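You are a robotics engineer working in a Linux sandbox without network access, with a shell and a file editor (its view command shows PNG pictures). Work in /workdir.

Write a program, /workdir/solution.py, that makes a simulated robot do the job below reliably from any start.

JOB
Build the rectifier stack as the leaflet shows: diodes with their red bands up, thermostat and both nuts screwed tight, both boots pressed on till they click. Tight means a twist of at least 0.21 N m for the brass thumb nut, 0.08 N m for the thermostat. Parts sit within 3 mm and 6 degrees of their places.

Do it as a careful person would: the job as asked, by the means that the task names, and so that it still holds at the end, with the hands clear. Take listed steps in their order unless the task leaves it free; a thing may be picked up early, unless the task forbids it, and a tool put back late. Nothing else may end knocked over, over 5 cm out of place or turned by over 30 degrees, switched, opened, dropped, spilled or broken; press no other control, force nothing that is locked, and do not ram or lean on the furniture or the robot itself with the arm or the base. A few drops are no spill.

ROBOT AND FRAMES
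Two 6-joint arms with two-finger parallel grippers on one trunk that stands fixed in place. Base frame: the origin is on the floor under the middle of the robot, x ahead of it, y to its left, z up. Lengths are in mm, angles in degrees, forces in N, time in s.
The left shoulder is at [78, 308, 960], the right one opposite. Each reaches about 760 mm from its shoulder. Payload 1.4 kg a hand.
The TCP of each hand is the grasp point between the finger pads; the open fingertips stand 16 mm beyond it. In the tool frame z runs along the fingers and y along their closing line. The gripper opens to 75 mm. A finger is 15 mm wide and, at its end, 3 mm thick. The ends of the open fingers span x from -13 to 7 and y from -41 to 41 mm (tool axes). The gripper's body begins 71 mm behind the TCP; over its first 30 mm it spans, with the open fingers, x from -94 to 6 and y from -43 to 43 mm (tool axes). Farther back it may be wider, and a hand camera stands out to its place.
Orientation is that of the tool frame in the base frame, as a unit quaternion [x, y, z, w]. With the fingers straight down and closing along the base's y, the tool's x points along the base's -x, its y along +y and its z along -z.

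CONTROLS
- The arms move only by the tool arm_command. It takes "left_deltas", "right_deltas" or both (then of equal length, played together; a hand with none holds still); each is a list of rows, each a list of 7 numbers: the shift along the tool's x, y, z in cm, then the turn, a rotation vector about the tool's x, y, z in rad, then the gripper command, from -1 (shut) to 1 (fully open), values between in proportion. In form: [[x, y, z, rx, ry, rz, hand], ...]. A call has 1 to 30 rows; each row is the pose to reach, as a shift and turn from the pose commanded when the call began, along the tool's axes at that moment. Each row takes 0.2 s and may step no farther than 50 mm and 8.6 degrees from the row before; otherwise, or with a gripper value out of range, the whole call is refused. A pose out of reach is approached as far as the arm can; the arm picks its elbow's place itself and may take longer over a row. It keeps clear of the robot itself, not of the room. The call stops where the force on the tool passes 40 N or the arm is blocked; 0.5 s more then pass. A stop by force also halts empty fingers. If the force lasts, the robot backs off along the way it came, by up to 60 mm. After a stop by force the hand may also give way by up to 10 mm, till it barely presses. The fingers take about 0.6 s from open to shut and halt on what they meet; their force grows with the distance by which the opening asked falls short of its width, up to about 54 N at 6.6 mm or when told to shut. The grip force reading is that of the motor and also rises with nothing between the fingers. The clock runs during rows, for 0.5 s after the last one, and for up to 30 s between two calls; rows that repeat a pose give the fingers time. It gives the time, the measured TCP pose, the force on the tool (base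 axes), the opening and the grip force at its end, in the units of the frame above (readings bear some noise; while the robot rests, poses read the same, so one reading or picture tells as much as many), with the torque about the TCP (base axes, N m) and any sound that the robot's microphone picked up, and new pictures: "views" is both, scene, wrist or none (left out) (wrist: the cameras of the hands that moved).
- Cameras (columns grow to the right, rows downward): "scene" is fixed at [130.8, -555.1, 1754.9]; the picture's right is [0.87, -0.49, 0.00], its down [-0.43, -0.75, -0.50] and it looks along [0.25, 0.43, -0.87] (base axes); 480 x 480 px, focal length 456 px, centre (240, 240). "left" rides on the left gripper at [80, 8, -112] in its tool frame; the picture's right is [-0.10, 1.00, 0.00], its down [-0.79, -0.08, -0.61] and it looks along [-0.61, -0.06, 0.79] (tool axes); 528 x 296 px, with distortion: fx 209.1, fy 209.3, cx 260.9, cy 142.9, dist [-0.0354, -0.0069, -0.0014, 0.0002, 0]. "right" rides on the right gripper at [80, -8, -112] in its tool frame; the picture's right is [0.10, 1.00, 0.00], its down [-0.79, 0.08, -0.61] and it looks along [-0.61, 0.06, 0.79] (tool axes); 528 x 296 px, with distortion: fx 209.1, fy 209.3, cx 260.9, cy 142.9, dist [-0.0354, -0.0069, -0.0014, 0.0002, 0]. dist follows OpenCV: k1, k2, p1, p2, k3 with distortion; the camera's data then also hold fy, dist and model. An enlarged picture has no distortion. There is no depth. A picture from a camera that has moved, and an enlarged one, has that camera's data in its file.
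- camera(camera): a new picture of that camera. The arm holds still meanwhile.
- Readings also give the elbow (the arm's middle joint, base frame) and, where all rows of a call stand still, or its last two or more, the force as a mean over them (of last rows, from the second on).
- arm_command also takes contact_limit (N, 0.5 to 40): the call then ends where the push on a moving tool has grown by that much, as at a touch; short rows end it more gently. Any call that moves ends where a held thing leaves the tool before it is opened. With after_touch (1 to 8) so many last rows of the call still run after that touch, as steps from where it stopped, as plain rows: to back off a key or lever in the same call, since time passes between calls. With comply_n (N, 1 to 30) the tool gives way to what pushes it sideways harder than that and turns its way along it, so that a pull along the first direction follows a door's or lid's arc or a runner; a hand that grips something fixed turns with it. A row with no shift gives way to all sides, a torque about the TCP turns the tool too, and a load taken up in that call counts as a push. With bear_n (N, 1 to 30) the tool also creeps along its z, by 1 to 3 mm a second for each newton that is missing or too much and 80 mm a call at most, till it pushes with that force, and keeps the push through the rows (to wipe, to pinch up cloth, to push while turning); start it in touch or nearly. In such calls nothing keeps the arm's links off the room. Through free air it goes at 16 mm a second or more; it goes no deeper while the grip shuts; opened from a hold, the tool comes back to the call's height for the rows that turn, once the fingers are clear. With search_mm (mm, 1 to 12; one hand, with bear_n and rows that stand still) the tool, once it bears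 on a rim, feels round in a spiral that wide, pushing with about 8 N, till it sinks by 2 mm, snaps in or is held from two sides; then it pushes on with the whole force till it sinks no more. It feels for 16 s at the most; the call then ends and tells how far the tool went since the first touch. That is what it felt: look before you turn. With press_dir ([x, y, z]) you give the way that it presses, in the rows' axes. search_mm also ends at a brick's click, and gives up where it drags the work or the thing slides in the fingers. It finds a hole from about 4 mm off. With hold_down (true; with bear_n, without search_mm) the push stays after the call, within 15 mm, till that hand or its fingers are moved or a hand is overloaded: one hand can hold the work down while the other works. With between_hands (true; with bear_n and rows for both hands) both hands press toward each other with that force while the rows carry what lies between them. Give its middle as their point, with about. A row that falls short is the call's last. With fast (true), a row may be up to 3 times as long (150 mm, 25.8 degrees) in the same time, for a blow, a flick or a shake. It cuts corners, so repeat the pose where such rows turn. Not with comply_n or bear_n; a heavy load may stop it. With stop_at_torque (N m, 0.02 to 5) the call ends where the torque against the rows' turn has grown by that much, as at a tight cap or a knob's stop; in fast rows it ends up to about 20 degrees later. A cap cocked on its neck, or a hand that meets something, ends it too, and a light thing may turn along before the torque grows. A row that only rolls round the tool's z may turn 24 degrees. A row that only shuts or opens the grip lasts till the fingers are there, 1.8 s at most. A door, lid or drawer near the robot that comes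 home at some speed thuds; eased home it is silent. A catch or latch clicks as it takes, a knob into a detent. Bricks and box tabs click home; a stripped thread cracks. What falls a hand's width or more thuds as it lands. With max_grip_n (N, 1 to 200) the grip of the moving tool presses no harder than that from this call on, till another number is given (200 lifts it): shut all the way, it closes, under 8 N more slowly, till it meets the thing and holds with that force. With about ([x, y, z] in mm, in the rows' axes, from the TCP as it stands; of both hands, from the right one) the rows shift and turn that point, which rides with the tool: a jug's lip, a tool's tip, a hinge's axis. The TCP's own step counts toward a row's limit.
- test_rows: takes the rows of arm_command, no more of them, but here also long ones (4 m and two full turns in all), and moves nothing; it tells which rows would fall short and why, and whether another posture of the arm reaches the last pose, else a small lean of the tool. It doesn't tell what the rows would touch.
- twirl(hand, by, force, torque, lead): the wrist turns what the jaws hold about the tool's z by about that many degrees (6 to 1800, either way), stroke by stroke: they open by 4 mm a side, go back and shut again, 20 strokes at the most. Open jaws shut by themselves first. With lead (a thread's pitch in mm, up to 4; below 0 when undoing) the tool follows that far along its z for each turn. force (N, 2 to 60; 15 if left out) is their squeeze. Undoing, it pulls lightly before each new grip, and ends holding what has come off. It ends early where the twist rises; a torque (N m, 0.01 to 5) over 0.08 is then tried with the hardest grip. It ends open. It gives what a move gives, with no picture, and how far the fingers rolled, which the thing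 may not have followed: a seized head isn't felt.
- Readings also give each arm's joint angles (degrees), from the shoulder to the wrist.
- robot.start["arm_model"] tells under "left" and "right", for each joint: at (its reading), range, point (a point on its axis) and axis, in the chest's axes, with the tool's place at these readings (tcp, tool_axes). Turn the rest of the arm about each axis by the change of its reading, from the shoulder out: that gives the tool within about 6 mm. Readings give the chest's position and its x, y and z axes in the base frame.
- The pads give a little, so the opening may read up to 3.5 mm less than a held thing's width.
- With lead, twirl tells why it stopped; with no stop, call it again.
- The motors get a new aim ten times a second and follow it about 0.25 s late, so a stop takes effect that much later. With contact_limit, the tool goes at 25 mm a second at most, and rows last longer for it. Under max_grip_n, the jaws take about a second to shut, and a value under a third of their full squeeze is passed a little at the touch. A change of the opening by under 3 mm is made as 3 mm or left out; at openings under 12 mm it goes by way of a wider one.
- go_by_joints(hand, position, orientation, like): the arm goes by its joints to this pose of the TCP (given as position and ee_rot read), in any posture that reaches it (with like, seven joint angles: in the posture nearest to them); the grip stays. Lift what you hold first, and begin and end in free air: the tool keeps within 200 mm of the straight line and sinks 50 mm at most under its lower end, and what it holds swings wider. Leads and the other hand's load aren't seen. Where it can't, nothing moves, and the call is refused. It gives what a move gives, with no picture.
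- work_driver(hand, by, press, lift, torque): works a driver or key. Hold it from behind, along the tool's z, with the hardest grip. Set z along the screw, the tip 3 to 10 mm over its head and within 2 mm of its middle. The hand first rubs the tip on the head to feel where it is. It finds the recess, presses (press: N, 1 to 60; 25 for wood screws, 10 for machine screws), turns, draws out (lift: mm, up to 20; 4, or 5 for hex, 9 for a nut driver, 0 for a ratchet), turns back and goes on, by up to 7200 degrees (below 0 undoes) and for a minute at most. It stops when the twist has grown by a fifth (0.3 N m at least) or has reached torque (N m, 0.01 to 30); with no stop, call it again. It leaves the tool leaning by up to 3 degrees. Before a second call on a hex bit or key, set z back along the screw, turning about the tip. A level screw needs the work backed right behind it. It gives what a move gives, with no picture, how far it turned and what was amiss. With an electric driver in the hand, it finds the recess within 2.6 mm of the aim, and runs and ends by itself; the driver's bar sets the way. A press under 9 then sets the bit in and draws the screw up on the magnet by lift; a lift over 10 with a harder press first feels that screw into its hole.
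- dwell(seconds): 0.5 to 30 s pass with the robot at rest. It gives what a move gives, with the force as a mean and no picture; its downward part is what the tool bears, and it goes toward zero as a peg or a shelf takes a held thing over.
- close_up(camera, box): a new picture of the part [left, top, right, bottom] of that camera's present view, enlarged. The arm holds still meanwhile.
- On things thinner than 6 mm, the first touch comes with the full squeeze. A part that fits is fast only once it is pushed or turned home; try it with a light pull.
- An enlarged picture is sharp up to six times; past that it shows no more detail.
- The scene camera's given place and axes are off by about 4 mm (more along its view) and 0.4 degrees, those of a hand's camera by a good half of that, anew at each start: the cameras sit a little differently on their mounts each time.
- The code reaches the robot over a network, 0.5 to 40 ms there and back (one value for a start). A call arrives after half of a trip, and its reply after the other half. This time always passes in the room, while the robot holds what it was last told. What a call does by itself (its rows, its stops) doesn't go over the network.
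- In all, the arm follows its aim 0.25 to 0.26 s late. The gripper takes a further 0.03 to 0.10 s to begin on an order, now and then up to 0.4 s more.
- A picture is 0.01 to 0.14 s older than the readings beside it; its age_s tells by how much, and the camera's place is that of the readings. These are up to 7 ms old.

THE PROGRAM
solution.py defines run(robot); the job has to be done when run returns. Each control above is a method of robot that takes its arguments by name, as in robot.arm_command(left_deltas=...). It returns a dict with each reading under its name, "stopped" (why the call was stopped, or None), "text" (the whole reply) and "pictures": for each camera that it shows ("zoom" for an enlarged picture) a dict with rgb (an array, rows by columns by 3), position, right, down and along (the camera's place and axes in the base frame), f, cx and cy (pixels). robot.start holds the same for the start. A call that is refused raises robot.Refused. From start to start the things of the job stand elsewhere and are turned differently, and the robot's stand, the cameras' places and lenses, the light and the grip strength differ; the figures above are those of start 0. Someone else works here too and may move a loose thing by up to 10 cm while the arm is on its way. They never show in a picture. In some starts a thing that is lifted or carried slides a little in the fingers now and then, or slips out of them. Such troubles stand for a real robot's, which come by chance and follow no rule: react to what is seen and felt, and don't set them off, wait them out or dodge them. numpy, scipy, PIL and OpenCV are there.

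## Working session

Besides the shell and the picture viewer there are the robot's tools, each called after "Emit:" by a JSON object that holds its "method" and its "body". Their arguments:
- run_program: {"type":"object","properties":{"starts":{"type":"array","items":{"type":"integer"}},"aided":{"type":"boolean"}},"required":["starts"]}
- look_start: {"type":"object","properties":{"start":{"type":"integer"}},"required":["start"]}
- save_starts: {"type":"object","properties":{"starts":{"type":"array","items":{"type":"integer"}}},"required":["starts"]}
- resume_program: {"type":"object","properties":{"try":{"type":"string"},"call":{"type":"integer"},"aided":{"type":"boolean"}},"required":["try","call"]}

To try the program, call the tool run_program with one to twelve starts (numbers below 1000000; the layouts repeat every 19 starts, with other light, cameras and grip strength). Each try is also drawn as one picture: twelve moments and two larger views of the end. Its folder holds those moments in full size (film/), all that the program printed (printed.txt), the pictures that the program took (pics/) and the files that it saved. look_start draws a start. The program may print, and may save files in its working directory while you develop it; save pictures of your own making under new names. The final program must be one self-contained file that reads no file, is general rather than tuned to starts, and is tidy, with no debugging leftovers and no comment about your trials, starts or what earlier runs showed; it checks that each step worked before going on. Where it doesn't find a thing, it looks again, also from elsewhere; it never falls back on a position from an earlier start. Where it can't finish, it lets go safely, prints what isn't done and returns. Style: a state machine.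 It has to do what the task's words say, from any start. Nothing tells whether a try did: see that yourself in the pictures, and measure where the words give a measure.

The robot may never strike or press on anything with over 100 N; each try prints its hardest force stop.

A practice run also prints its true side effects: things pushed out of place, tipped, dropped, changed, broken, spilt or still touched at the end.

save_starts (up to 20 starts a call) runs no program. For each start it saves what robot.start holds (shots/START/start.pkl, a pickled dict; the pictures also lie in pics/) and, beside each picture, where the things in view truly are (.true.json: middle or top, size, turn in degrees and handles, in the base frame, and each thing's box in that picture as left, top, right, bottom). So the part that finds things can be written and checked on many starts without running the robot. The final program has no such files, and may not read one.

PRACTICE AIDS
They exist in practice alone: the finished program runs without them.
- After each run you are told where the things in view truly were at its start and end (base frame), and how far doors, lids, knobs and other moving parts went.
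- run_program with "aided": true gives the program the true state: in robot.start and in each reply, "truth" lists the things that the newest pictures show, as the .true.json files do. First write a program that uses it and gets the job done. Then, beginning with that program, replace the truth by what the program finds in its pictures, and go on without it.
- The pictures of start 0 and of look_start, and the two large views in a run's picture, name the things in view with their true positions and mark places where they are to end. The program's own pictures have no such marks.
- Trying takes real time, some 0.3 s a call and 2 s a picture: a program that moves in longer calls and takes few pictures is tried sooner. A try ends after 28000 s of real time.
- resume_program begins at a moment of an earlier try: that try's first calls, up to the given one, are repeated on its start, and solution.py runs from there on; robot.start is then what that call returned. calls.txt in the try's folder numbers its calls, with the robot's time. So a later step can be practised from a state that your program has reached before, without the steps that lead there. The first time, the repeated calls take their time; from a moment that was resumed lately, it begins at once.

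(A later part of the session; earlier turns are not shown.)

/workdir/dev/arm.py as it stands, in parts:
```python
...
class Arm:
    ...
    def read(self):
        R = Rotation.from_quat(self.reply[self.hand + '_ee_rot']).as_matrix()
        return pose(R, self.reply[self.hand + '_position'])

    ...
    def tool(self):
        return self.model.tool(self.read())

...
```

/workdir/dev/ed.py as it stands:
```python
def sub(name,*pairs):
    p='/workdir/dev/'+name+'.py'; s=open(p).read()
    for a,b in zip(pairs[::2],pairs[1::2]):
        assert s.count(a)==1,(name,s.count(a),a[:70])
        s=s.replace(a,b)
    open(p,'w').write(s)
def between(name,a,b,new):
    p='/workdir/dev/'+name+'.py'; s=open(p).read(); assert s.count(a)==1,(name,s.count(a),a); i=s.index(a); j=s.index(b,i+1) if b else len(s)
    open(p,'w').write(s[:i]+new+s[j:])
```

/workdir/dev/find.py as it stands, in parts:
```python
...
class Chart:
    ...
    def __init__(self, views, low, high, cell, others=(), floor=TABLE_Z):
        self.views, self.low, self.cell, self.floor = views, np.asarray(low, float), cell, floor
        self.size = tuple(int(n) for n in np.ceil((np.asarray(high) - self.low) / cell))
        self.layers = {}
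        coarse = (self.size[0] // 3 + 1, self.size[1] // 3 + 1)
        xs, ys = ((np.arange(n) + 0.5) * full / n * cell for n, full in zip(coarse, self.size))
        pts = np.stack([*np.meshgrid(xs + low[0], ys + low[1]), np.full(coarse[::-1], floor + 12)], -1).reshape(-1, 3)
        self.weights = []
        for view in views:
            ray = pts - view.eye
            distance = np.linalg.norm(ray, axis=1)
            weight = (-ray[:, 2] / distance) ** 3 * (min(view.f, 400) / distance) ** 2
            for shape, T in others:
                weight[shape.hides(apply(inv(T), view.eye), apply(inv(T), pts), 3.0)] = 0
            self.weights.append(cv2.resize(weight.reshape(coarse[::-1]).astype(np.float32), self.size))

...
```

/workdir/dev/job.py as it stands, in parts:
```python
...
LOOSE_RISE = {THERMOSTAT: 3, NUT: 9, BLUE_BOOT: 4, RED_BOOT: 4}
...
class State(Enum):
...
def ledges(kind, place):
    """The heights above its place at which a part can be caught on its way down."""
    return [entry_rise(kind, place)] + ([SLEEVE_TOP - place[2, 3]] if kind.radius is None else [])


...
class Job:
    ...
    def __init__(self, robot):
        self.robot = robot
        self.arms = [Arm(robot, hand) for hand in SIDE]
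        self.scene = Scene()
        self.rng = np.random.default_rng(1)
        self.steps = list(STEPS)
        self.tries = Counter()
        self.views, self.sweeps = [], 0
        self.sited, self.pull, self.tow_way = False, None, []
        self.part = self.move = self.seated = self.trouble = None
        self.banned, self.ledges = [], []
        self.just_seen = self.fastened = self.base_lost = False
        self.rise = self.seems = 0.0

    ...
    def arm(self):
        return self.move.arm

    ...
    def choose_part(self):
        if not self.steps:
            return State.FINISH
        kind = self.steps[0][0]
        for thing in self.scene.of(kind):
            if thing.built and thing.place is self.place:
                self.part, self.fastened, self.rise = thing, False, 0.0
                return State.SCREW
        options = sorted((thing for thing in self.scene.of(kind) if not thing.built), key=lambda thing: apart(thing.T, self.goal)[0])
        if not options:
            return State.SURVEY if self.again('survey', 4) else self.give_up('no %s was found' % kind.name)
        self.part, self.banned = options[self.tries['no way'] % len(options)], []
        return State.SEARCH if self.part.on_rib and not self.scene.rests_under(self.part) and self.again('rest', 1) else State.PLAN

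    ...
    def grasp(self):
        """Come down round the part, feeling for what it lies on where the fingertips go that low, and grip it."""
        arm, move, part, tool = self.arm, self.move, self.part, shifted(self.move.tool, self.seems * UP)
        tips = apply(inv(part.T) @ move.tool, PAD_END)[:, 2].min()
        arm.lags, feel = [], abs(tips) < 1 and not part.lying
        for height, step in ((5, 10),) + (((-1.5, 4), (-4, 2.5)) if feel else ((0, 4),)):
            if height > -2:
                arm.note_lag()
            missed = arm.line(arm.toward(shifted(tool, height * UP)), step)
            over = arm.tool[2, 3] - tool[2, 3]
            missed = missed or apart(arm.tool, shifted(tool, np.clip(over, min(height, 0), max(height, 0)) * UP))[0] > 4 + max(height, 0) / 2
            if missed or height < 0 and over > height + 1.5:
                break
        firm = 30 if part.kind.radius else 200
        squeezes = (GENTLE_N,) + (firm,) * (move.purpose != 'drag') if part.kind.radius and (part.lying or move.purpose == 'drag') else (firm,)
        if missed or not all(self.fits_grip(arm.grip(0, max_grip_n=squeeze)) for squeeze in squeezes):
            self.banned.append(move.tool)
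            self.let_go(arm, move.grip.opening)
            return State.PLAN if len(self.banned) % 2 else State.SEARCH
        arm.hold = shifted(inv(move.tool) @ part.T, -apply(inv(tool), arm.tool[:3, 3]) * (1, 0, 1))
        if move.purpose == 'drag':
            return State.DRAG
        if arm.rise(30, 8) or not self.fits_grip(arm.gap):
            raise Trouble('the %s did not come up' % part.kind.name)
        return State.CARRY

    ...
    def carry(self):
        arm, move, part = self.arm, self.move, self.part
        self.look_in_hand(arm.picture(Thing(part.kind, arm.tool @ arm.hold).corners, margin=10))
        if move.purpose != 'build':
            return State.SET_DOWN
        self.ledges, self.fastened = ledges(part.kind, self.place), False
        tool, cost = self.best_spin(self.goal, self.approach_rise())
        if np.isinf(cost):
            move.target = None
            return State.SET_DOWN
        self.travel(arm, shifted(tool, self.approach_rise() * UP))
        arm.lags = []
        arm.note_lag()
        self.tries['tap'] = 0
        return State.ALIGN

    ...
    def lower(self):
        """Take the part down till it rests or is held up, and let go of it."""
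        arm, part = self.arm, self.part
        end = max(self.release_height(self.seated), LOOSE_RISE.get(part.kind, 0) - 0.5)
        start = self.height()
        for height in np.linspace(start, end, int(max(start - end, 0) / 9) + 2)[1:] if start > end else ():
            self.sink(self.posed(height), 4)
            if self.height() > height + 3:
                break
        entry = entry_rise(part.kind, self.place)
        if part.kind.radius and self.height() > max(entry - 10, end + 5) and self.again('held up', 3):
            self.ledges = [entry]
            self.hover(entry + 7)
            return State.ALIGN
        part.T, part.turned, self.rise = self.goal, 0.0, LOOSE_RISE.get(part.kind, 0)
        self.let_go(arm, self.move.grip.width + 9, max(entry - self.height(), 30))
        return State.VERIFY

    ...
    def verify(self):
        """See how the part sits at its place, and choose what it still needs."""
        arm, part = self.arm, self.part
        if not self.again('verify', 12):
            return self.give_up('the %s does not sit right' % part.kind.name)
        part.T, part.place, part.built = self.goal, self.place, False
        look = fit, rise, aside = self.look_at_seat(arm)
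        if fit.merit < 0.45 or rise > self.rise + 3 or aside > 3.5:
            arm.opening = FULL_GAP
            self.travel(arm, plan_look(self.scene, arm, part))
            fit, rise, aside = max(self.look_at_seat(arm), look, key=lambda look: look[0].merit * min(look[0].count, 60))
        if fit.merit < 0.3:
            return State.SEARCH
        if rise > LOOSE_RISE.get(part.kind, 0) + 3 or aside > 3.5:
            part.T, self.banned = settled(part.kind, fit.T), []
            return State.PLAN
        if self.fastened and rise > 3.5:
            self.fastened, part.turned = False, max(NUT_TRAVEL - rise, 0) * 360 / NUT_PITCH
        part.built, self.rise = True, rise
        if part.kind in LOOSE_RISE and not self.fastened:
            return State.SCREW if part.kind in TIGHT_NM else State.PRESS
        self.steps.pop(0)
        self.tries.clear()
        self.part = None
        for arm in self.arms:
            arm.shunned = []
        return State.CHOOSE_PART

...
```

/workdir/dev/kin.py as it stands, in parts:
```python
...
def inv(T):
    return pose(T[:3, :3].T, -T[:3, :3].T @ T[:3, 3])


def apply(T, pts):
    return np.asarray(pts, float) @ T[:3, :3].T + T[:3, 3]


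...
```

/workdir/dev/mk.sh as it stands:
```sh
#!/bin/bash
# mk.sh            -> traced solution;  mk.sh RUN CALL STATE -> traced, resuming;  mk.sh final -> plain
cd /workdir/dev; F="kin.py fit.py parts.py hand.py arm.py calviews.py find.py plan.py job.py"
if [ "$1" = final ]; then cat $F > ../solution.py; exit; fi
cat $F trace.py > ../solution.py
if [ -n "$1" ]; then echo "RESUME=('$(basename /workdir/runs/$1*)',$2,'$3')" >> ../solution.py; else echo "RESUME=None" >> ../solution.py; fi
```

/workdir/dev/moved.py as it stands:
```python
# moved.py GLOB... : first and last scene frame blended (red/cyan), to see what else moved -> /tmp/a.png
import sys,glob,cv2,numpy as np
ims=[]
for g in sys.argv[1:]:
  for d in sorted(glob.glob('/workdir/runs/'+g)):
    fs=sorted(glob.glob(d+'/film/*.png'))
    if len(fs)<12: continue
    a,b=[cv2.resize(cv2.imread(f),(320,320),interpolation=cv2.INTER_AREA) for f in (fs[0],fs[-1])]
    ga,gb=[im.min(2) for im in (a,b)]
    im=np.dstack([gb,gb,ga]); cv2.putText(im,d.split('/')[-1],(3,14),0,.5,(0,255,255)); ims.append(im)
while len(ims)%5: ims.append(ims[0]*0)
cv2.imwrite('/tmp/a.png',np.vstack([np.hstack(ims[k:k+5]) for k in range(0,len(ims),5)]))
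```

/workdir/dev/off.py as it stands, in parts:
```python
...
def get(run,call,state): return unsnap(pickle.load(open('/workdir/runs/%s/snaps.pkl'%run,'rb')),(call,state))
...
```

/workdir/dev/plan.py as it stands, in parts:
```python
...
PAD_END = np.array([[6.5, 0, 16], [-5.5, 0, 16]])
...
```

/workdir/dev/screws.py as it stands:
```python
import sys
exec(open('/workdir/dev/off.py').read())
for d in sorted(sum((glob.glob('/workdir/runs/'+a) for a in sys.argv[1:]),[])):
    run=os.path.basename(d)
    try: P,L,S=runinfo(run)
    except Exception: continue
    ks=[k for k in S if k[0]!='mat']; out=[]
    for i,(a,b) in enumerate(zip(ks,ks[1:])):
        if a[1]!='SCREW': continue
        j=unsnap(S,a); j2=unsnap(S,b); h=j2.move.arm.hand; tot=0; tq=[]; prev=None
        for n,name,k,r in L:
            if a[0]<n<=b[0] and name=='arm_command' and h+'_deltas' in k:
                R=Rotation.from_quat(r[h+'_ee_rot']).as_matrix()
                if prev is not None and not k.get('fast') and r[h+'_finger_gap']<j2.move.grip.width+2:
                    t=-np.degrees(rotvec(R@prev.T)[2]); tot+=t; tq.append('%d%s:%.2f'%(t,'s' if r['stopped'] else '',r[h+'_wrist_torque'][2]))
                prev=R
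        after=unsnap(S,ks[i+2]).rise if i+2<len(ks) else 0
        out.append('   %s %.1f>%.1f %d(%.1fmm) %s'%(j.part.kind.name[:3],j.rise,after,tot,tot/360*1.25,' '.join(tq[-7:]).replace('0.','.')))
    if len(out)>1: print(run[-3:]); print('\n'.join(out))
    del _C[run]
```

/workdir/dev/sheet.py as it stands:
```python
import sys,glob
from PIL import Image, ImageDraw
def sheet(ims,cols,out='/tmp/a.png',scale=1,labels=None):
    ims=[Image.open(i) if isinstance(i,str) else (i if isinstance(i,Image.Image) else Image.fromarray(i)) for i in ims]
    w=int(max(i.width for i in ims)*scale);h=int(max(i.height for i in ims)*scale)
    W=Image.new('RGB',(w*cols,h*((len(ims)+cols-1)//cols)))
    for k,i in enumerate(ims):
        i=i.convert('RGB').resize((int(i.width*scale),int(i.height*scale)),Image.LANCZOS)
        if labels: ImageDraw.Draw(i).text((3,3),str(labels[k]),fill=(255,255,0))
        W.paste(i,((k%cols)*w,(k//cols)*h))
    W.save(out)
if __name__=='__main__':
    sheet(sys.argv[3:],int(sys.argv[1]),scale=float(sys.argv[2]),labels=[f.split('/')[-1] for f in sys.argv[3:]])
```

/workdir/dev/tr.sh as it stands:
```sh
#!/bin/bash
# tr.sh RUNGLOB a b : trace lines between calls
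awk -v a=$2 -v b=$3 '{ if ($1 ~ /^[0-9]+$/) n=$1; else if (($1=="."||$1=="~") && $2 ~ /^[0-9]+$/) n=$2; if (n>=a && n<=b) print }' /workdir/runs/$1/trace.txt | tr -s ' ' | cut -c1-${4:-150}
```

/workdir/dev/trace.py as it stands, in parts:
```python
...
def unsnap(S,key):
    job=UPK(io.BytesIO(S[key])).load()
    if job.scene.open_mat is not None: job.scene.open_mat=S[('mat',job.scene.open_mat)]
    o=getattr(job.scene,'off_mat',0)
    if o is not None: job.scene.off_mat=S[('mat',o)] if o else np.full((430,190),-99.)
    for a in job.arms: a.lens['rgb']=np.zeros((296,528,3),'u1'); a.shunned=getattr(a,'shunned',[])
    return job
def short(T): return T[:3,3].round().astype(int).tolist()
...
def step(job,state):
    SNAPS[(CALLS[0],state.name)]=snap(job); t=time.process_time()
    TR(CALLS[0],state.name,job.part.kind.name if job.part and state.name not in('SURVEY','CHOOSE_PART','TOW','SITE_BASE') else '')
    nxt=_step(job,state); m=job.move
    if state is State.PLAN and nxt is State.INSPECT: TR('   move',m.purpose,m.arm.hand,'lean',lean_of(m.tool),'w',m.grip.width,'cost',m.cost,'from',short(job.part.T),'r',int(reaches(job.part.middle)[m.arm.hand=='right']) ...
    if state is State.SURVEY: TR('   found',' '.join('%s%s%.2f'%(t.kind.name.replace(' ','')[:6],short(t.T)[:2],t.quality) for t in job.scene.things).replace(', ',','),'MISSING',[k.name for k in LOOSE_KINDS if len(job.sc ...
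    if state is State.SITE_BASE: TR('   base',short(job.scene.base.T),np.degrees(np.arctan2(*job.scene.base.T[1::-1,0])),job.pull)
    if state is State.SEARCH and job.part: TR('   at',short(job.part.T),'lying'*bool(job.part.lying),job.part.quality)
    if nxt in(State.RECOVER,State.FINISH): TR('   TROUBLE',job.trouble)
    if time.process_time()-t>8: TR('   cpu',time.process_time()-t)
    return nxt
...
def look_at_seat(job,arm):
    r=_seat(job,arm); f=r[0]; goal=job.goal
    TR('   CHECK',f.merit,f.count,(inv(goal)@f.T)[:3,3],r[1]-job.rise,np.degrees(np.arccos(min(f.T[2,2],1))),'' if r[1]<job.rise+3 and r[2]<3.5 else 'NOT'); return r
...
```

View /tmp/a.png

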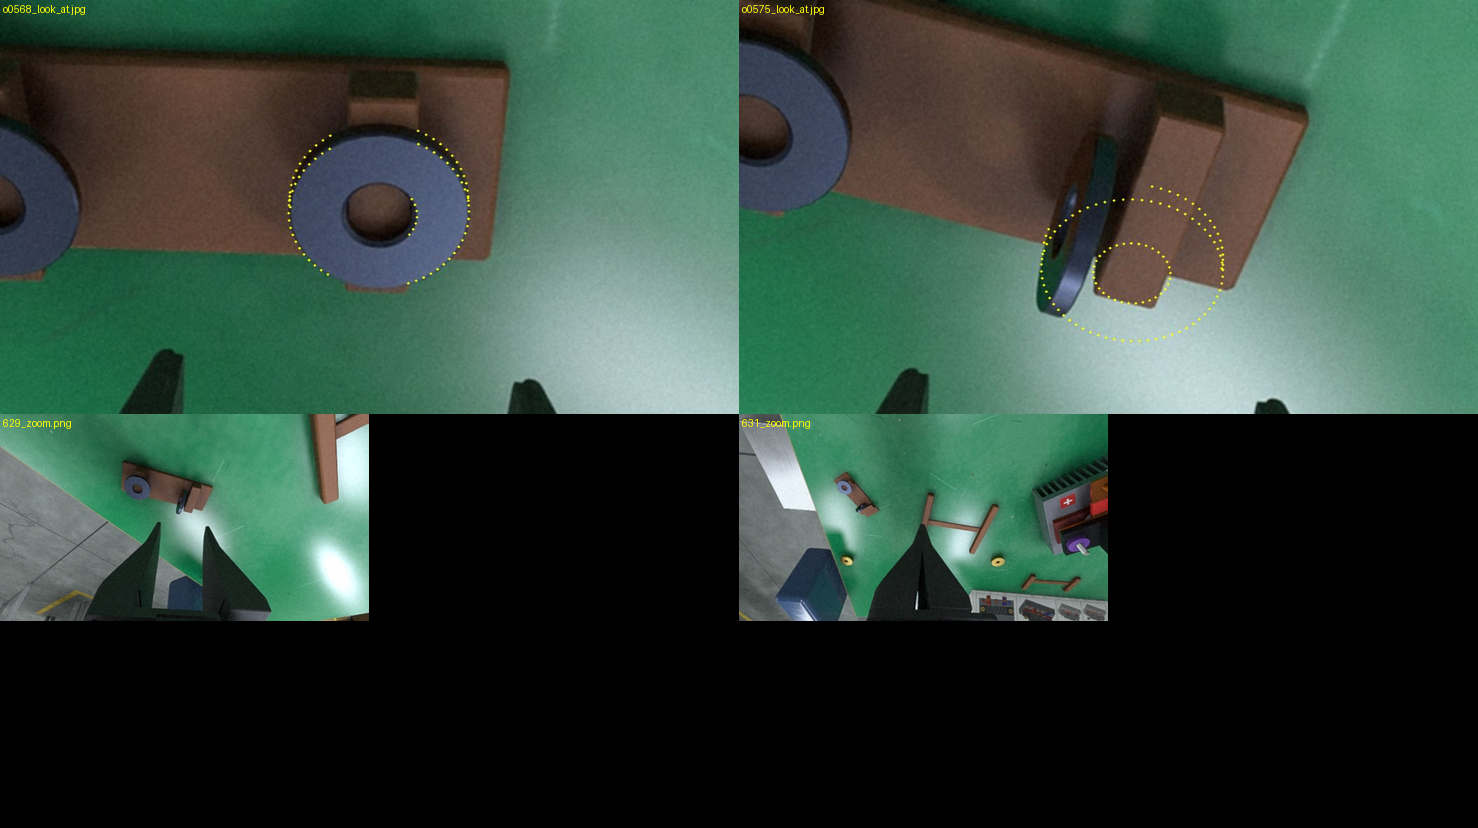

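```bash
cd /workdir/dev; cat > /tmp/c2.py <<'EOF'
exec(open('/workdir/dev/off.py').read())
j=get('049_start197',568,'GRASP'); m=j.move
print(m.tool[:3,3],j.seems,j.part.T[:3,3],apply(inv(j.part.T)@m.tool,PAD_END)[:,2],j.arm.lags)
EOF
python3 /tmp/c2.py; grep -n "def note_lag" -B1 -A32 arm.py; cat > /tmp/st.py <<'EOF'
import glob,re
for f in sorted(glob.glob('/workdir/runs/04[5-9]_*/trace.txt')):
    if '.link' in f: continue
    L=open(f).read().split('\n')
    for i,l in enumerate(L):
        if re.match(r'\d+ GRASP washer',l):
            k=i+1; zs=[]
            while ' grasp z' in L[k]: zs.append(L[k].split()[5]+'/'+L[k].split()[9][:-1]); k+=1
            look=[x for x in L[i-6:i] if 'look_at' in x]
            print(f.split('/')[3][9:],l.split()[0],zs,L[k].split('gap')[1][:5],look[-1].split('d [')[1].split(']')[0] if look else '')
EOF
python3 /tmp/st.py | tail -42
```

```text
[ 471.4 -409.1  759.6] -0.9136037512358492 [ 471.51 -409.57  742.51] [0.03 2.61] [array([-0.79,  0.03,  0.08,  0.  ,  0.01,  0.  ]), array([-1.09,  0.63,  0.29,  0.  ,  0.01, -0.  ])]
136-
137:    def note_lag(self):
138-        """In free air, note how far the fingers have come to rest from their aim."""
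139-        tool, aim = self.tool, self.aim
140-        self.lags = self.lags[-3:] + [np.r_[tool[:3, 3] - aim[:3, 3], rotvec(tool[:3, :3] @ aim[:3, :3].T)]]
141-
142-    def toward(self, tool):
143-        """The aim that puts the fingers at a pose if they trail it as they have lately."""
144-        return twist(tool, -np.mean(self.lags, 0), tool[:3, 3])
145-
146-    def grip(self, opening, **options):
147-        """Move the fingers and wait for them."""
148-        self.play([self.commanded] * 3, [opening] * 3, **options)
149-        return self.gap
150-
151-    def picture(self, points=None, margin=12.0, grow=1.5):
152-        """A view enlarged to the given points and a margin (mm) round them; else of all above the gripper."""
153-        height, width = self.lens['rgb'].shape[:2]
154-        centre, f = np.array([self.lens['cx'], self.lens['cy']]), self.lens['f']
155-        low, high = centre + f * np.array([-0.93, -0.68]), centre + f * np.array([0.93, 0.36])
156-        if points is not None:
157-            c = apply(inv(self.model.camera(self.read())), points)
158-            depth = np.maximum(c[:, 2:], 30)
159-            xy = np.clip(c[:, :2] / depth, -1.3, 1.3)
160-            px = centre + f * xy * (1 + self.lens['dist'][0] * (xy ** 2).sum(1, keepdims=True))
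161-            low, high = (np.clip(v, 0, (width, centre[1] + 0.4 * f)) for v in
162-                         ((px - f * margin / depth).min(0), (px + f * margin / depth).max(0)))
163-        size = np.array([width, height], float)
164-        half = size * np.clip(((high - low) / size).max(), 1 / 5.5, 1) / 2
165-        middle = np.clip((low + high) / 2, half, size - half)
166-        box = [float(v) for v in (*(middle - half), *(middle + half))]
167-        shot = self.robot.close_up(camera=self.hand, box=box)['pictures']['zoom']
168-        u, _, vt = np.linalg.svd(np.c_[shot['right'], shot['down'], shot['along']])
169-        read = pose(u @ vt, shot['position']) @ inv(self.model.mount)
136 552 ['765.0/1.3', '758.2/1.5', '755.8/1.6']  22.7 2.8 0.95 -1.8
136 572 ['763.8/1.4', '758.1/2.0', '755.4/1.8']  22.7 3.0 -0.20 -1.7
142 628 ['764.7/1.2', '757.0/0.51', '755.2/1.2']  22.5 1.7 -0.57 -2.9
142 649 ['765.9/1.5', '758.1/1.4', '755.0/0.78']  29.0 3.9 -1.9 -4.6
142 657 ['766.4/0.80', '758.7/0.83', '755.4/0.04']  22.8 4.0 -0.15 -2.7
143 505 ['763.1/-0.03', '757.5/0.53', '755.3/0.74']  22.6 4.2 0.84 -2.3
143 524 ['765.0/0.46', '757.0/-0.35', '754.8/-0.04']  22.8 4.1 -0.13 -2.2
148 610 ['764.2/-0.15', '758.5/0.61', '755.9/0.52']  0.00 -1.1 0.64 -0.66Traceback (most recent call last):
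  File "/tmp/st.py", line 10, in <module>
    print(f.split('/')[3][9:],l.split()[0],zs,L[k].split('gap')[1][:5],look[-1].split('d [')[1].split(']')[0] if look else '')
                                              ~~~~~~~~~~~~~~~~~^^^
IndexError: list index out of range
```

```bash
cd /workdir/dev; ./tr.sh '049*193' 645 668 200 | grep -v "~\|anchor"; echo; ./tr.sh '049*204' 738 756 200 | grep -v "~\|anchor"; echo;  ./tr.sh '049*204' 968 983 200 | grep -v "anchor" | tac | awk '!/~/ || !s[$2 $3]++' | tac; ./tr.sh '045*148' 610 618 200 | grep -v "~\|anchor"
```

```text
 . 645 l screw z 842.3 lag [-0.21 -0.70 -1.2] [-0.40 0.00 0.30] F [1 -2 1] tq 0.06 gap 27.4 
 . 646 l grip z 842.5 lag [-1.2 0.10 -0.97] [-0.10 0.20 0.20] F [0 0 -1] tq 0.01 gap 37.5 
 . 647 l rise z 872.7 lag [-0.74 0.17 -0.90] [0.00 0.40 -0.10] F [1 0 -1] tq 0.02 gap 37.5 
647 VERIFY nut
 CHECK 0.75 111 [-0.29 -0.16 1.2] 0.47 0.51 
649 CHOOSE_PART 
649 PLAN nut
 move build left lean 10 w 28.8 cost 0.20 from [291 540 730] r 332 to [340 -105 824]
649 INSPECT nut
651 GRASP nut
 . 652 l grasp z 754.4 lag [0.67 0.62 1.6] [0.10 0.00 -0.10] F [0 0 1] tq -0.04 gap 42.6 
 . 653 l grasp z 748.0 lag [0.54 0.79 0.70] [0.20 0.00 0.10] F [1 0 1] tq 0.00 gap 42.6 
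 . 654 l grip z 747.7 lag [0.44 1.1 0.40] [0.20 0.00 0.10] F [0 1 1] tq 0.04 gap 28.0 
 TROUBLE a part slipped out of the fingers
655 RECOVER nut
 . 656 l grip z 773.3 lag [0.10 -0.30 -0.10] [0.10 0.00 0.00] F [0 0 -1] tq 0.01 gap 43.4 
 . 657 l rise z 817.9 lag [0.33 -0.25 -0.49] [-0.00 0.00 0.10] F [-1 -1 -1] tq -0.01 gap 43.4 
658 SEARCH nut
 at [289 537 730] 0.85
663 PLAN nut
 move build left lean 10 w 28.8 cost 0.20 from [289 537 730] r 329 to [340 -105 824]
663 INSPECT nut
665 GRASP nut
 . 666 l grasp z 754.3 lag [-0.25 0.77 0.75] [-0.30 0.10 -0.20] F [-1 0 1] tq -0.03 gap 42.8 
 . 667 l grasp z 748.7 lag [0.03 0.79 0.27] [-0.10 -0.30 0.10] F [1 2 -2] tq 0.00 gap 42.8 
 . 668 l grip z 748.6 lag [-0.17 0.79 0.17] [0.10 -0.10 -0.10] F [1 1 1] tq -0.01 gap 27.7 

740 GRASP nut
 . 741 r grasp z 750.5 lag [-0.56 0.15 -0.31] [0.00 0.10 0.20] F [-3 -2 2] tq -0.02 gap 42.8 
 . 742 r grasp z 747.2 lag [-0.80 0.18 0.03] [0.00 0.10 0.20] F [-6 -3 3] tq 0.00 gap 42.8 
 . 743 r grip z 748.0 lag [0.30 0.28 0.83] [0.10 -0.00 0.20] F [2 2 3] tq 0.00 gap 27.8 
 . 744 r rise z 775.8 lag [-2.0 0.28 -1.4] [0.00 0.10 0.30] F [0 0 -2] tq 0.03 gap 27.8 
744 CARRY nut
 TROUBLE a part slipped out of the fingers
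746 RECOVER nut
 . 747 r grip z 810.0 lag [-0.30 -0.60 -0.60] [0.00 0.00 0.00] F [0 -1 0] tq -0.01 gap 43.0 
 . 748 r rise z 853.6 lag [-0.17 -0.44 -2.0] [-0.00 0.00 -0.00] F [2 1 0] tq -0.03 gap 43.0 
749 SEARCH nut
 at [480 -64 730] 0.80
754 PLAN nut
 move build left lean 19 w 28.8 cost 0.61 from [480 -64 730] r 556 to [308 164 824]
754 INSPECT nut

 ~ 969 look_at_base 0.90/0.90 n73 d [0.58 -0.25 -0.42] r [0.02 0.00 0.04]
 . 970 l press z 845.4 lag [-0.75 -0.69 -0.20] [-0.30 -0.10 -0.20] F [2 -3 0] tq -0.01 gap 0.70 
 . 971 l press z 843.0 lag [-0.83 -0.46 -0.10] [-0.30 -0.10 -0.20] F [0 0 0] tq 0.01 gap 0.70 
 . 972 l press z 842.8 lag [-0.40 0.27 2.2] [-0.20 0.00 -0.10] F [-2 1 2] tq -0.03 gap 0.70 
 . 973 l press z 841.4 lag [-1.3 0.99 3.3] [-0.10 0.10 -0.00] F [1 0 8] tq -0.03 gap 0.70 
 . 974 l press z 840.6 lag [-1.6 1.0 5.0] [-0.20 0.20 -0.10] F [-2 2 9] tq 0.00 gap 0.70 
 . 975 l press z 840.1 lag [-1.6 1.2 7.0] [-0.20 0.20 -0.10] F [0 -2 13] tq 0.00 gap 0.70 
 . 976 l press z 839.4 lag [-1.5 0.87 8.8] [-0.30 0.10 -0.20] F [0 -1 17] tq -0.01 gap 0.70 heard: snap
 . 977 l grip z 839.4 lag [-1.5 0.87 8.8] [-0.30 0.10 -0.20] F [1 0 17] tq 0.02 gap 0.70 
 . 978 l rise z 874.6 lag [-0.38 0.20 -1.0] [-0.30 0.10 -0.10] F [3 -3 -1] tq 0.05 gap 0.70 
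978 VERIFY red boot
 ~ 980 look_at_base 0.86/0.86 n79 d [0.80 -0.07 0.15] r [0.09 0.21 0.13]
 ~ 980 look_at_seat 0.83/0.83 n152 d [0.20 -0.15 -0.48] r [0.08 0.18 0.00]
 CHECK 0.83 152 [-0.61 -0.00 -0.12] -0.48 0.28 
980 CHOOSE_PART 
 TROUBLE a part slipped out of the fingers
980 FINISH 
END 983 cpu 387.7
610 GRASP washer
 . 611 r grasp z 764.2 lag [-1.1 -0.40 -0.15] [-0.20 -0.20 0.10] F [2 -2 0] tq 0.02 gap 35.9 
 . 612 r grasp z 758.5 lag [-0.04 -0.21 0.61] [-0.20 -0.20 0.20] F [-4 3 0] tq 0.00 gap 35.9 
 . 613 r grasp z 755.9 lag [0.06 -1.3 0.52] [-0.30 -0.20 0.00] F [6 -5 -2] tq -0.05 gap 35.9 
 . 614 r grip z 755.9 lag [0.76 -1.1 0.62] [-0.10 -0.40 0.30] F [-2 2 0] tq -0.01 gap 0.00 
 . 615 r grip z 756.6 lag [0.96 -0.37 1.2] [-0.00 -0.20 0.20] F [-4 4 1] tq -0.01 gap 35.9 
 . 616 r rise z 790.9 lag [-0.29 0.65 -2.6] [0.30 0.00 0.20] F [1 0 -1] tq 0.02 gap 35.9 
616 PLAN washer
 move build right lean 28 w 24 cost 6.3 from [538 -644 742] r 588 to [242 -83 821]
616 INSPECT washer
618 SEARCH washer
 at [549 -667 730] 0.54
```

```bash
cd /workdir/dev; cat parts.py
```

```text
# --------------------------------------------------------------- the parts
# Each part's frame has its origin at the middle of its underside, z up as it is built in.

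PLATE_Z = 45.0
STUD_X = 97.0
STUD_TOP = 110.0
PIN_Y = -53.0
TAB_X, POST_Y, POST_TOP = 56.0, -78.0, 20.0
DIODE_PITCH = 53.0
REST_Z, RIB_X = 12.0, 25.8
FIN_END, FIN_PITCH = 66.0, 9.923


def circle(r, z, n=8, x=0.0, y=0.0):
    a = (np.arange(n) + 0.5) * 2 * np.pi / n
    return np.c_[x + r * np.cos(a), y + r * np.sin(a), np.full(n, float(z))]


def grid(xs, ys, z):
    return np.array([(x, y, z) for x in xs for y in ys], float)


def base_shape():
    s = Shape().loop(rect(-119.3, 119.3, -69.3, 69.3), PLATE_Z).block(-120, 120, -70, 70, 0, PLATE_Z)
    s.lines += [((x, -70, 0), (x, 70, 0)) for x in (-120, 120)]
    for side in (-1, 1):
        s.drum(side * STUD_X, 0, 4, PLATE_Z, STUD_TOP - 1, rims=(0,)).ring(side * STUD_X, 0, STUD_TOP, 3)
        s.loop(rect(side * 88 - 10, side * 88 + 10, -63, -43), PLATE_Z)
    return s.drum(0, PIN_Y, 2, PLATE_Z, PLATE_Z + 7.6)


def strip_shape(half, thick):
    s = Shape().block(-113, 113, -half, half, 0, thick)
    return s.ring(-STUD_X, 0, thick, 7.5).ring(STUD_X, 0, thick, 7.5)


def bar_shape(x):
    edge = [(-113, -25), (x - 15, -25), (x - 15, -92), (x + 15, -92), (x + 15, -25), (113, -25), (113, 25), (-113, 25)]
    s = strip_shape(25, 4).slab(edge, 0, 4).block(x - 15, x + 15, -92, -25, 0, 4)
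    s.lines += [((x - 15, y, 4), (x + 15, y, 4)) for y in (-34, -56)]
    return s.drum(x, POST_Y, 4, 4, POST_TOP - 1, rims=(0,)).ring(x, POST_Y, POST_TOP, 3.1)


def locator_shape():
    s = strip_shape(27, 6).slab(rect(-113, 113, -27, 27), 0, 6)
    for k in (-1, 0, 1):
        s.ring(k * DIODE_PITCH, 0, 6, 21.5)
    return s


def cooler_shape():
    s = strip_shape(27, 9.8).slab(rect(-113, 113, -27, 27), 0, 9.8).block(-FIN_END, FIN_END, -27, 27, 9.8, 36)
    s.lines += [((x, y, 9.8), (x, y, 36)) for x in (-FIN_END, FIN_END) for y in (-27, 27)]
    s.lines += [((x, -27, 9.8), (x, 27, 9.8)) for x in (-FIN_END, FIN_END)]
    for x in FIN_PITCH * np.arange(14) - FIN_END:
        s.loop(rect(x, x + 3, -27, 27), 36)
    return s


def tube_shape(radius, height, bore, bevel=0.25):
    return Shape().drum(0, 0, radius, bevel, height - bevel).ring(0, 0, height - bevel, bore).ring(0, 0, bevel, bore)


def diode_shape():
    return Shape().drum(0, 0, 21, 1.2, 19).ring(0, 0, 20, 16.3)


def nut_shape():
    return Shape().drum(0, 0, 14.35, 4.2, 13.8).drum(0, 0, 9, 0, 4.2, rims=(0,)).ring(0, 0, 13.8, 4.35).ring(0, 0, 0, 4.35)


def boot_shape():
    return Shape().drum(0, 0, 9.5, 0, 20).drum(0, 0, 7, 20, 23, rims=(1,)).ring(0, 0, 0, 5.3)


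def thermostat_shape():
    return Shape().drum(0, 0, 11, 9, 20).drum(0, 0, 10, 20, 21, rims=(1,)).drum(0, 0, 8.6, 0, 9, rims=(0,)).ring(0, 0, 0, 2.6) \
        .block(-5, 5, -5, 5, 21, 27)


def rest_shape():
    s = Shape().block(-42, 42, -15, 15, 0, 3.5)
    for x in (-RIB_X, RIB_X):
        s.block(x - 4, x + 4, -15, 15, 3.5, REST_Z)
    return s


class Look:
    """How a part shows from above in one way of lying: coloured marks, and a halo of the ground's colour round them."""

    def __init__(self, marks, halo, rest=None, turns=1, tilt=1.0, lift=1.5, ground='green'):
        self.marks, self.halo, self.ground = marks, np.asarray(halo, float), ground
        self.rest = np.eye(4) if rest is None else rest
        self.turns, self.tilt, self.lift = turns, tilt, lift


class Kind:
    """A sort of part. Long parts have no radius; round ones have tints, the colours that they show from any side."""

    def __init__(self, name, count, shape, height, radius, looks, tints=()):
        self.name, self.count, self.shape, self.height, self.radius = name, count, shape, height, radius
        self.looks, self.tints = looks, tints


def raised(z):
    return pose(None, (0, 0, z))


def on_side(radius, height):
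    """The pose of a round part that lies with its top toward x."""
    return pose(rot_y(np.pi / 2), (-height / 2, 0, radius))


def flat_looks(marks, halo, rest, turns, tilt, lift):
    """The looks of a flat part on its rest of that height, and on the table."""
    return [Look([(colour, pts + z * UP) for colour, pts in marks], halo + z * UP, raised(z), turns, t, l, 'bed')
            for z, t, l in ((rest, tilt, lift), (0, 4, 1.5))]


def strip_halo(z):
    return np.r_[grid((-95, -30, 0, 30, 95), (-39, 39), z), grid((-126, 126), (-14, 14), z)]


def bar_kind(name, x, band):
    marks = [('copper', grid(np.linspace(-105, 105, 7), (-17, 17), 4)), ('copper', grid((x - 8, x + 8), (-65, -86), 4)),
             (band, grid((x - 7, x + 7), (-42, -50), 4))]
    return Kind(name, 1, bar_shape(x), 4, None, flat_looks(marks, strip_halo(4), 10, 60, 7, 6))


def boot_kind(colour):
    lying = Look([(colour, grid((-7, 0, 7), (-4, 4), 12))], circle(21, 9, 12), on_side(9.5, 23), 8)
    upright = Look([(colour, circle(4, 22, 6))], circle(19, 18, 12))
    return Kind(colour + ' boot', 1, boot_shape(), 23, 9.5, [lying, upright], (colour,))


BASE = Kind('lower heat sink', 1, base_shape(), PLATE_Z, None, [Look(
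    [('grey', grid(np.linspace(-105, 105, 6), (-25, 15, 55), PLATE_Z)), ('grey', grid((-50, -17, 17, 50), (-55,), PLATE_Z))],
    np.r_[grid((-90, -30, 30, 90), (-92, 92), PLATE_Z), grid((-142, 142), (-45, 0, 45), PLATE_Z)], None, 48)])
LOWER_BAR = bar_kind('lower bar', -TAB_X, 'blue')
UPPER_BAR = bar_kind('upper bar', TAB_X, 'red')
LOCATOR = Kind('locator', 1, locator_shape(), 6, None, flat_looks(
    [('red', grid((-106, -84, -27, 27, 84, 106), (-19, 19), 6))], strip_halo(6), REST_Z, 60, 3, 5))
COOLER = Kind('upper heat sink', 1, cooler_shape(), 36, None, [Look(
    [('black', grid((-55, -18, 18, 55), (-18, 0, 18), 30)), ('black', grid((-106, -84, 84, 106), (-17, 17), 8))],
    np.r_[grid((-45, 0, 45), (-62, 62), 18), grid((-100, 100), (-41, 41), 8), grid((-127, 127), (-14, 14), 8)], None, 60)])
DIODE = Kind('diode', 3, diode_shape(), 20, 21, [Look(
    [('red', circle(18, 20, 12)), ('pale', circle(8, 20))], circle(33, 20, 12))], ('red', 'pale', 'black'))
SLEEVE = Kind('sleeve', 2, tube_shape(7, 36, 4.4), 36, 7, [
    Look([('white', circle(5.4, 36)), ('pale', np.r_[circle(2, 14, 3), circle(2, 26, 3)])], circle(15, 36, 12)),
    Look([('white', grid((-13, -4, 4, 13), (-2, 2), 12))], np.r_[grid((-12, 0, 12), (-14, 14), 8), grid((-26, 26), (0,), 8)],
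         on_side(7, 36), 16)], ('pale',))
COLLAR = Kind('collar', 2, tube_shape(14, 8, 4.5), 8, 14, [Look([('purple', circle(9.5, 8))], circle(23, 8, 12))], ('purple',))
WASHER = Kind('washer', 2, tube_shape(12, 3, 5.1, 0), 3, 12,
              flat_looks([('steel', circle(8.5, 3))], circle(19, 3, 12), REST_Z, 1, 2, 2), ('steel',))
NUT = Kind('nut', 2, nut_shape(), 14, 14.5, [Look([('brass', circle(9.5, 14))], circle(24, 14, 12))], ('brass',))
THERMOSTAT = Kind('thermostat', 1, thermostat_shape(), 20, 11, [
    Look([('orange', grid((2, 7), (-6, 0, 6), 14))], circle(24, 10, 12), on_side(11, 20), 12, 6),
    Look([('orange', circle(7, 18))], circle(21, 18, 12))], ('orange', 'copper'))
WASHER_REST = Kind('washer rest', 1, rest_shape(), REST_Z, None, [])
BLUE_BOOT, RED_BOOT = boot_kind('blue'), boot_kind('red')
LOOSE_KINDS = (LOWER_BAR, UPPER_BAR, LOCATOR, COOLER, DIODE, COLLAR, NUT, THERMOSTAT, BLUE_BOOT, RED_BOOT, WASHER, SLEEVE)
```

```bash
cd /workdir/dev; cat > /tmp/st.py <<'EOF'
import glob,re
n=0
for f in sorted(glob.glob('/workdir/runs/0[34][0-9]_*/trace.txt')):
    if '.link' in f: continue
    L=open(f).read().split('\n')
    if any(l.startswith('resume') for l in L[:3]): continue
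    n+=1; out=[]; st=''
    for i,l in enumerate(L):
        if re.match(r'\d+ [A-Z_]+ ',l): st=l
        if 'TROUBLE' in l and ('slip' in l or 'did not come' in l) and 'CHOOSE' not in st:
            nxt=[x.strip() for x in L[i+1:i+60] if re.match(r'\d+ (SURVEY|VERIFY|PLAN|FINISH)',x) or x.startswith('   at')][:2]
            z=[x.split()[5] for x in L[i+1:i+4] if ' grip z' in x]
            out.append('%s z%s -> %s'%(st,z[:1],' | '.join(nxt)))
    if out: print(f.split('/')[3],'BUILT' if 'is built' in open(f[:-9]+'printed.txt').read() else 'no'); print('\n'.join('     '+o for o in out))
print(n)
EOF
python3 /tmp/st.py
```

```text
033_start83 no
     262 CARRY lower bar z['880.1'] -> at [404 -6 775]  0.77 | 273 PLAN lower bar
036_start103 no
     520 GRASP washer z['754.5'] -> at [645 -296 730]  0.53 | 531 PLAN washer
036_start96 no
     488 GRASP washer z['766.7'] -> at [520 -319 742]  0.77 | 500 PLAN washer
     502 GRASP washer z['768.5'] -> at [511 -323 742]  0.65 | 514 PLAN washer
036_start98 no
     282 GRASP lower bar z['773.5'] -> at [573 94 731]  0.75 | 293 PLAN lower bar
     329 SET_DOWN lower bar z['861.5'] -> 338 SURVEY | 381 PLAN lower bar
037_start110 no
     221 GRASP lower bar z[] -> 246 VERIFY lower bar | 248 PLAN locator
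037_start111 no
     361 CARRY upper bar z['882.1'] -> at [434 -147 731]  0.86 | 371 PLAN upper bar
     373 GRASP upper bar z['772.6'] -> at [431 -147 731]  0.87 | 386 PLAN upper bar
039_start123 no
     422 CARRY upper heat sink z['809.6'] -> at [661 365 733]  0.70 | 432 PLAN upper heat sink
043_start151 no
     272 CARRY lower bar z['860.1'] -> at [483 193 757]  0.77 | 282 PLAN lower bar
045_start148 no
     96 GRASP diode z['778.7'] -> at [304 5 729]  0.85 | 108 PLAN diode
     734 GRASP washer z['748.6'] -> at [539 -667 730]  0.67 | 745 PLAN washer
049_start193 BUILT
     651 GRASP nut z['773.3'] -> at [289 537 730]  0.85 | 663 PLAN nut
049_start196 no
     457 GRASP upper bar z['773.1'] -> at [358 -166 733]  0.74 | 472 PLAN upper bar
     482 CARRY upper bar z['886.3'] -> 487 VERIFY upper bar | 493 PLAN upper heat sink
     838 CARRY nut z['801.3'] -> at [448 -281 730]  0.86 | 848 PLAN nut
049_start204 BUILT
     744 CARRY nut z['810.0'] -> at [480 -64 730]  0.80 | 754 PLAN nut
70
```

```bash
cd /workdir/dev; cat > /tmp/e.py <<'EOF'
exec(open('/workdir/dev/ed.py').read())
sub('job',
"self.just_seen = self.fastened = self.base_lost = False","self.just_seen = self.laid = self.fastened = self.base_lost = False",
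"if missed or height < 0 and over > height + 1.5:","if missed or height < 0 and over > height + 2.5 and not part.on_rib:",
"        self.ledges, self.fastened = ledges(part.kind, self.place), False\n",
"        self.ledges, self.rise = ledges(part.kind, self.place), LOOSE_RISE.get(part.kind, 0)\n        self.laid = self.fastened = False\n",
"part.T, part.turned, self.rise = self.goal, 0.0, LOOSE_RISE.get(part.kind, 0)","part.T, part.turned, self.laid = self.goal, 0.0, True",
"""        look = fit, rise, aside = self.look_at_seat(arm)
        if fit.merit < 0.45 or rise""","""        least = 0.3 if self.laid and part.kind.radius else 0.5
        look = fit, rise, aside = self.look_at_seat(arm)
        if fit.merit < least + 0.15 or rise""",
"""        if fit.merit < 0.3:
            return State.SEARCH
        if rise >""","""        if fit.merit < least:
            return State.SEARCH
        if rise >""",
"self.part, self.fastened, self.rise = thing, False, 0.0","self.part, self.laid, self.fastened, self.rise = thing, True, False, 0.0",
)
sub('find',"weight = (-ray[:, 2] / distance) ** 3","weight = np.maximum(-ray[:, 2] / distance, 0) ** 3")
sub('trace',"job.scene.off_mat=S[('mat',o)] if o else np.full((430,190),-99.)\n","job.scene.off_mat=S[('mat',o)] if o else np.full((430,190),-99.)\n    job.laid=getattr(job,'laid',False)\n",
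"if nxt in(State.RECOVER,State.FINISH):","if nxt in(State.RECOVER,State.FINISH) and job.steps:")
EOF
python3 /tmp/e.py; python3 moved.py '049*'; python3 screws.py '049*'
```

```text
190
   the 2.4>-1.5 1098(3.8mm) 149:.02 149:.03 149:.10 29s:-.08 11:.30 0s:-.10 12:.25
   nut 7.1>0.4 2064(7.2mm) 149:.04 149:.08 149:.02 149:.06 149:.05 149:.05 122:.07
   nut 9.6>-0.5 2284(7.9mm) 149:.06 149:.05 148:.25 24s:-.11 10:.30 2s:-.14 10:.33
   nut 0.0>-0.2 158(0.6mm) 11:.32 6s:-.13 11:.24 4s:-.20 10:.31 4s:-.16 10:.32
191
   the 2.2>-0.2 1098(3.8mm) 149:.06 149:.08 149:.05 26s:-.12 11:.30 1s:-.06 11:.18
   nut 7.3>0.1 2064(7.2mm) 149:.07 149:.02 149:.08 149:.00 149:.08 149:.06 122:.04
   nut 7.5>-1.0 2295(8.0mm) 148:.25 15s:-.10 11:.22 4s:-.15 10:.29 2s:-.09 10:.36
   nut 0.0>-0.3 166(0.6mm) 11:.22 14s:-.14 11:.30 3s:-.19 10:.29 5s:-.22 10:.35
193
   the 2.5>-0.4 1100(3.8mm) 149:.03 149:.06 149:.04 29s:-.12 11:.27 1s:-.13 11:.25
   nut 7.0>0.5 2065(7.2mm) 149:.03 149:.09 149:.07 149:.08 149:.13 149:.04 123:.06
   nut 7.9>-0.2 2293(8.0mm) 149:.08 149:.06 148:.18 25s:-.12 11:.42 2s:-.17 11:.42
   nut 0.0>0.4 125(0.4mm) 97s:-.11 11:.31 5s:-.10 11:.37
195
   the 2.4>-0.3 1100(3.8mm) 149:.07 149:.07 149:.02 30s:-.06 11:.29 1s:-.05 11:.23
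   nut 5.9>-0.1 2066(7.2mm) 149:.08 149:.06 149:.06 149:.09 149:.08 149:.05 123:.09
   nut 7.4>0.4 2305(8.0mm) 148:.19 27s:-.08 11:.30 3s:-.15 10:.31 2s:-.11 10:.54
   nut 0.0>0.1 138(0.5mm) 92s:-.08 11:.24 6s:-.12 11:.29 5s:-.09 10:.32
196
   the 2.5>-0.3 1103(3.8mm) 149:.03 149:.09 149:.05 33s:-.05 11:.22 1s:-.11 11:.26
   nut 7.1>0.6 2064(7.2mm) 149:.09 149:.09 149:.07 149:.06 149:.08 149:.04 123:.02
   nut 7.2>-1.8 2736(9.5mm) 149:.09 149:.04 149:.05 26s:-.10 10:.45 1s:-.15 10:.40
   nut 0.0>-1.8 676(2.3mm) 149:.05 149:.02 149:.06 57s:-.06 10:.38 1s:-.16 9:.50
204
   the 2.5>-0.2 1098(3.8mm) 149:.04 149:.10 149:.03 27s:-.10 11:.20 1s:-.09 11:.27
   nut 7.2>0.0 2064(7.2mm) 149:.05 149:.09 149:.08 149:.03 149:.04 149:.00 122:.06
   nut 6.6>-0.2 2298(8.0mm) 148:.25 17s:-.10 11:.24 3s:-.19 10:.29 4s:-.20 10:.37
   nut 0.0>-0.3 131(0.5mm) 93s:-.12 11:.31 15s:-.04 11:.32
205
   the 2.3>-0.4 1116(3.9mm) 149:.05 149:.05 149:.05 47s:-.11 11:.29 1s:-.13 11:.30
   nut 7.7>0.8 2057(7.1mm) 149:.05 148:.04 148:.05 148:.07 148:.05 148:.04 122:.12
   nut 7.0>-1.2 2284(7.9mm) 149:.06 149:.03 148:.27 16s:-.04 11:.34 5s:-.16 10:.37
   nut 0.0>-0.5 153(0.5mm) 11:.30 5s:-.13 11:.30 5s:-.16 10:.26 5s:-.19 10:.38
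```

View /tmp/a.png

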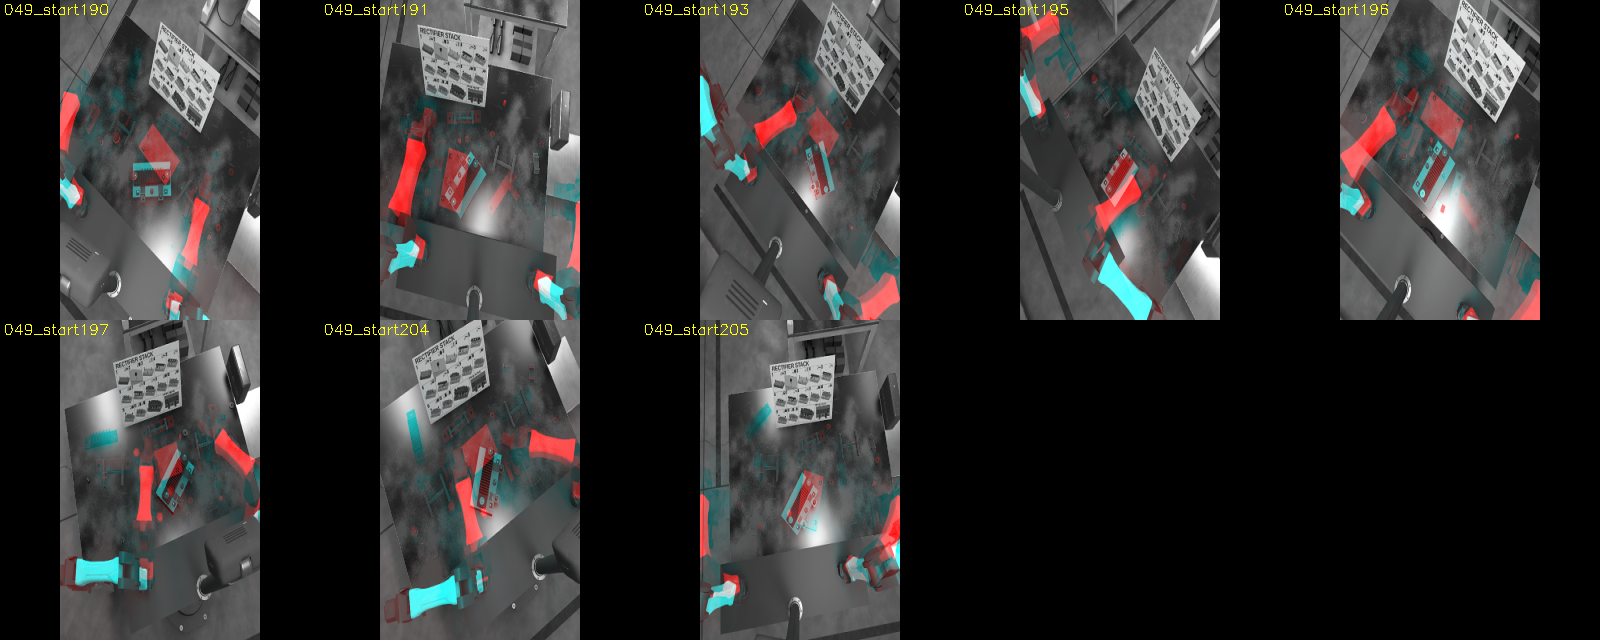

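```bash
cd /workdir/dev; ./mk.sh
```

```text
(no output)
```

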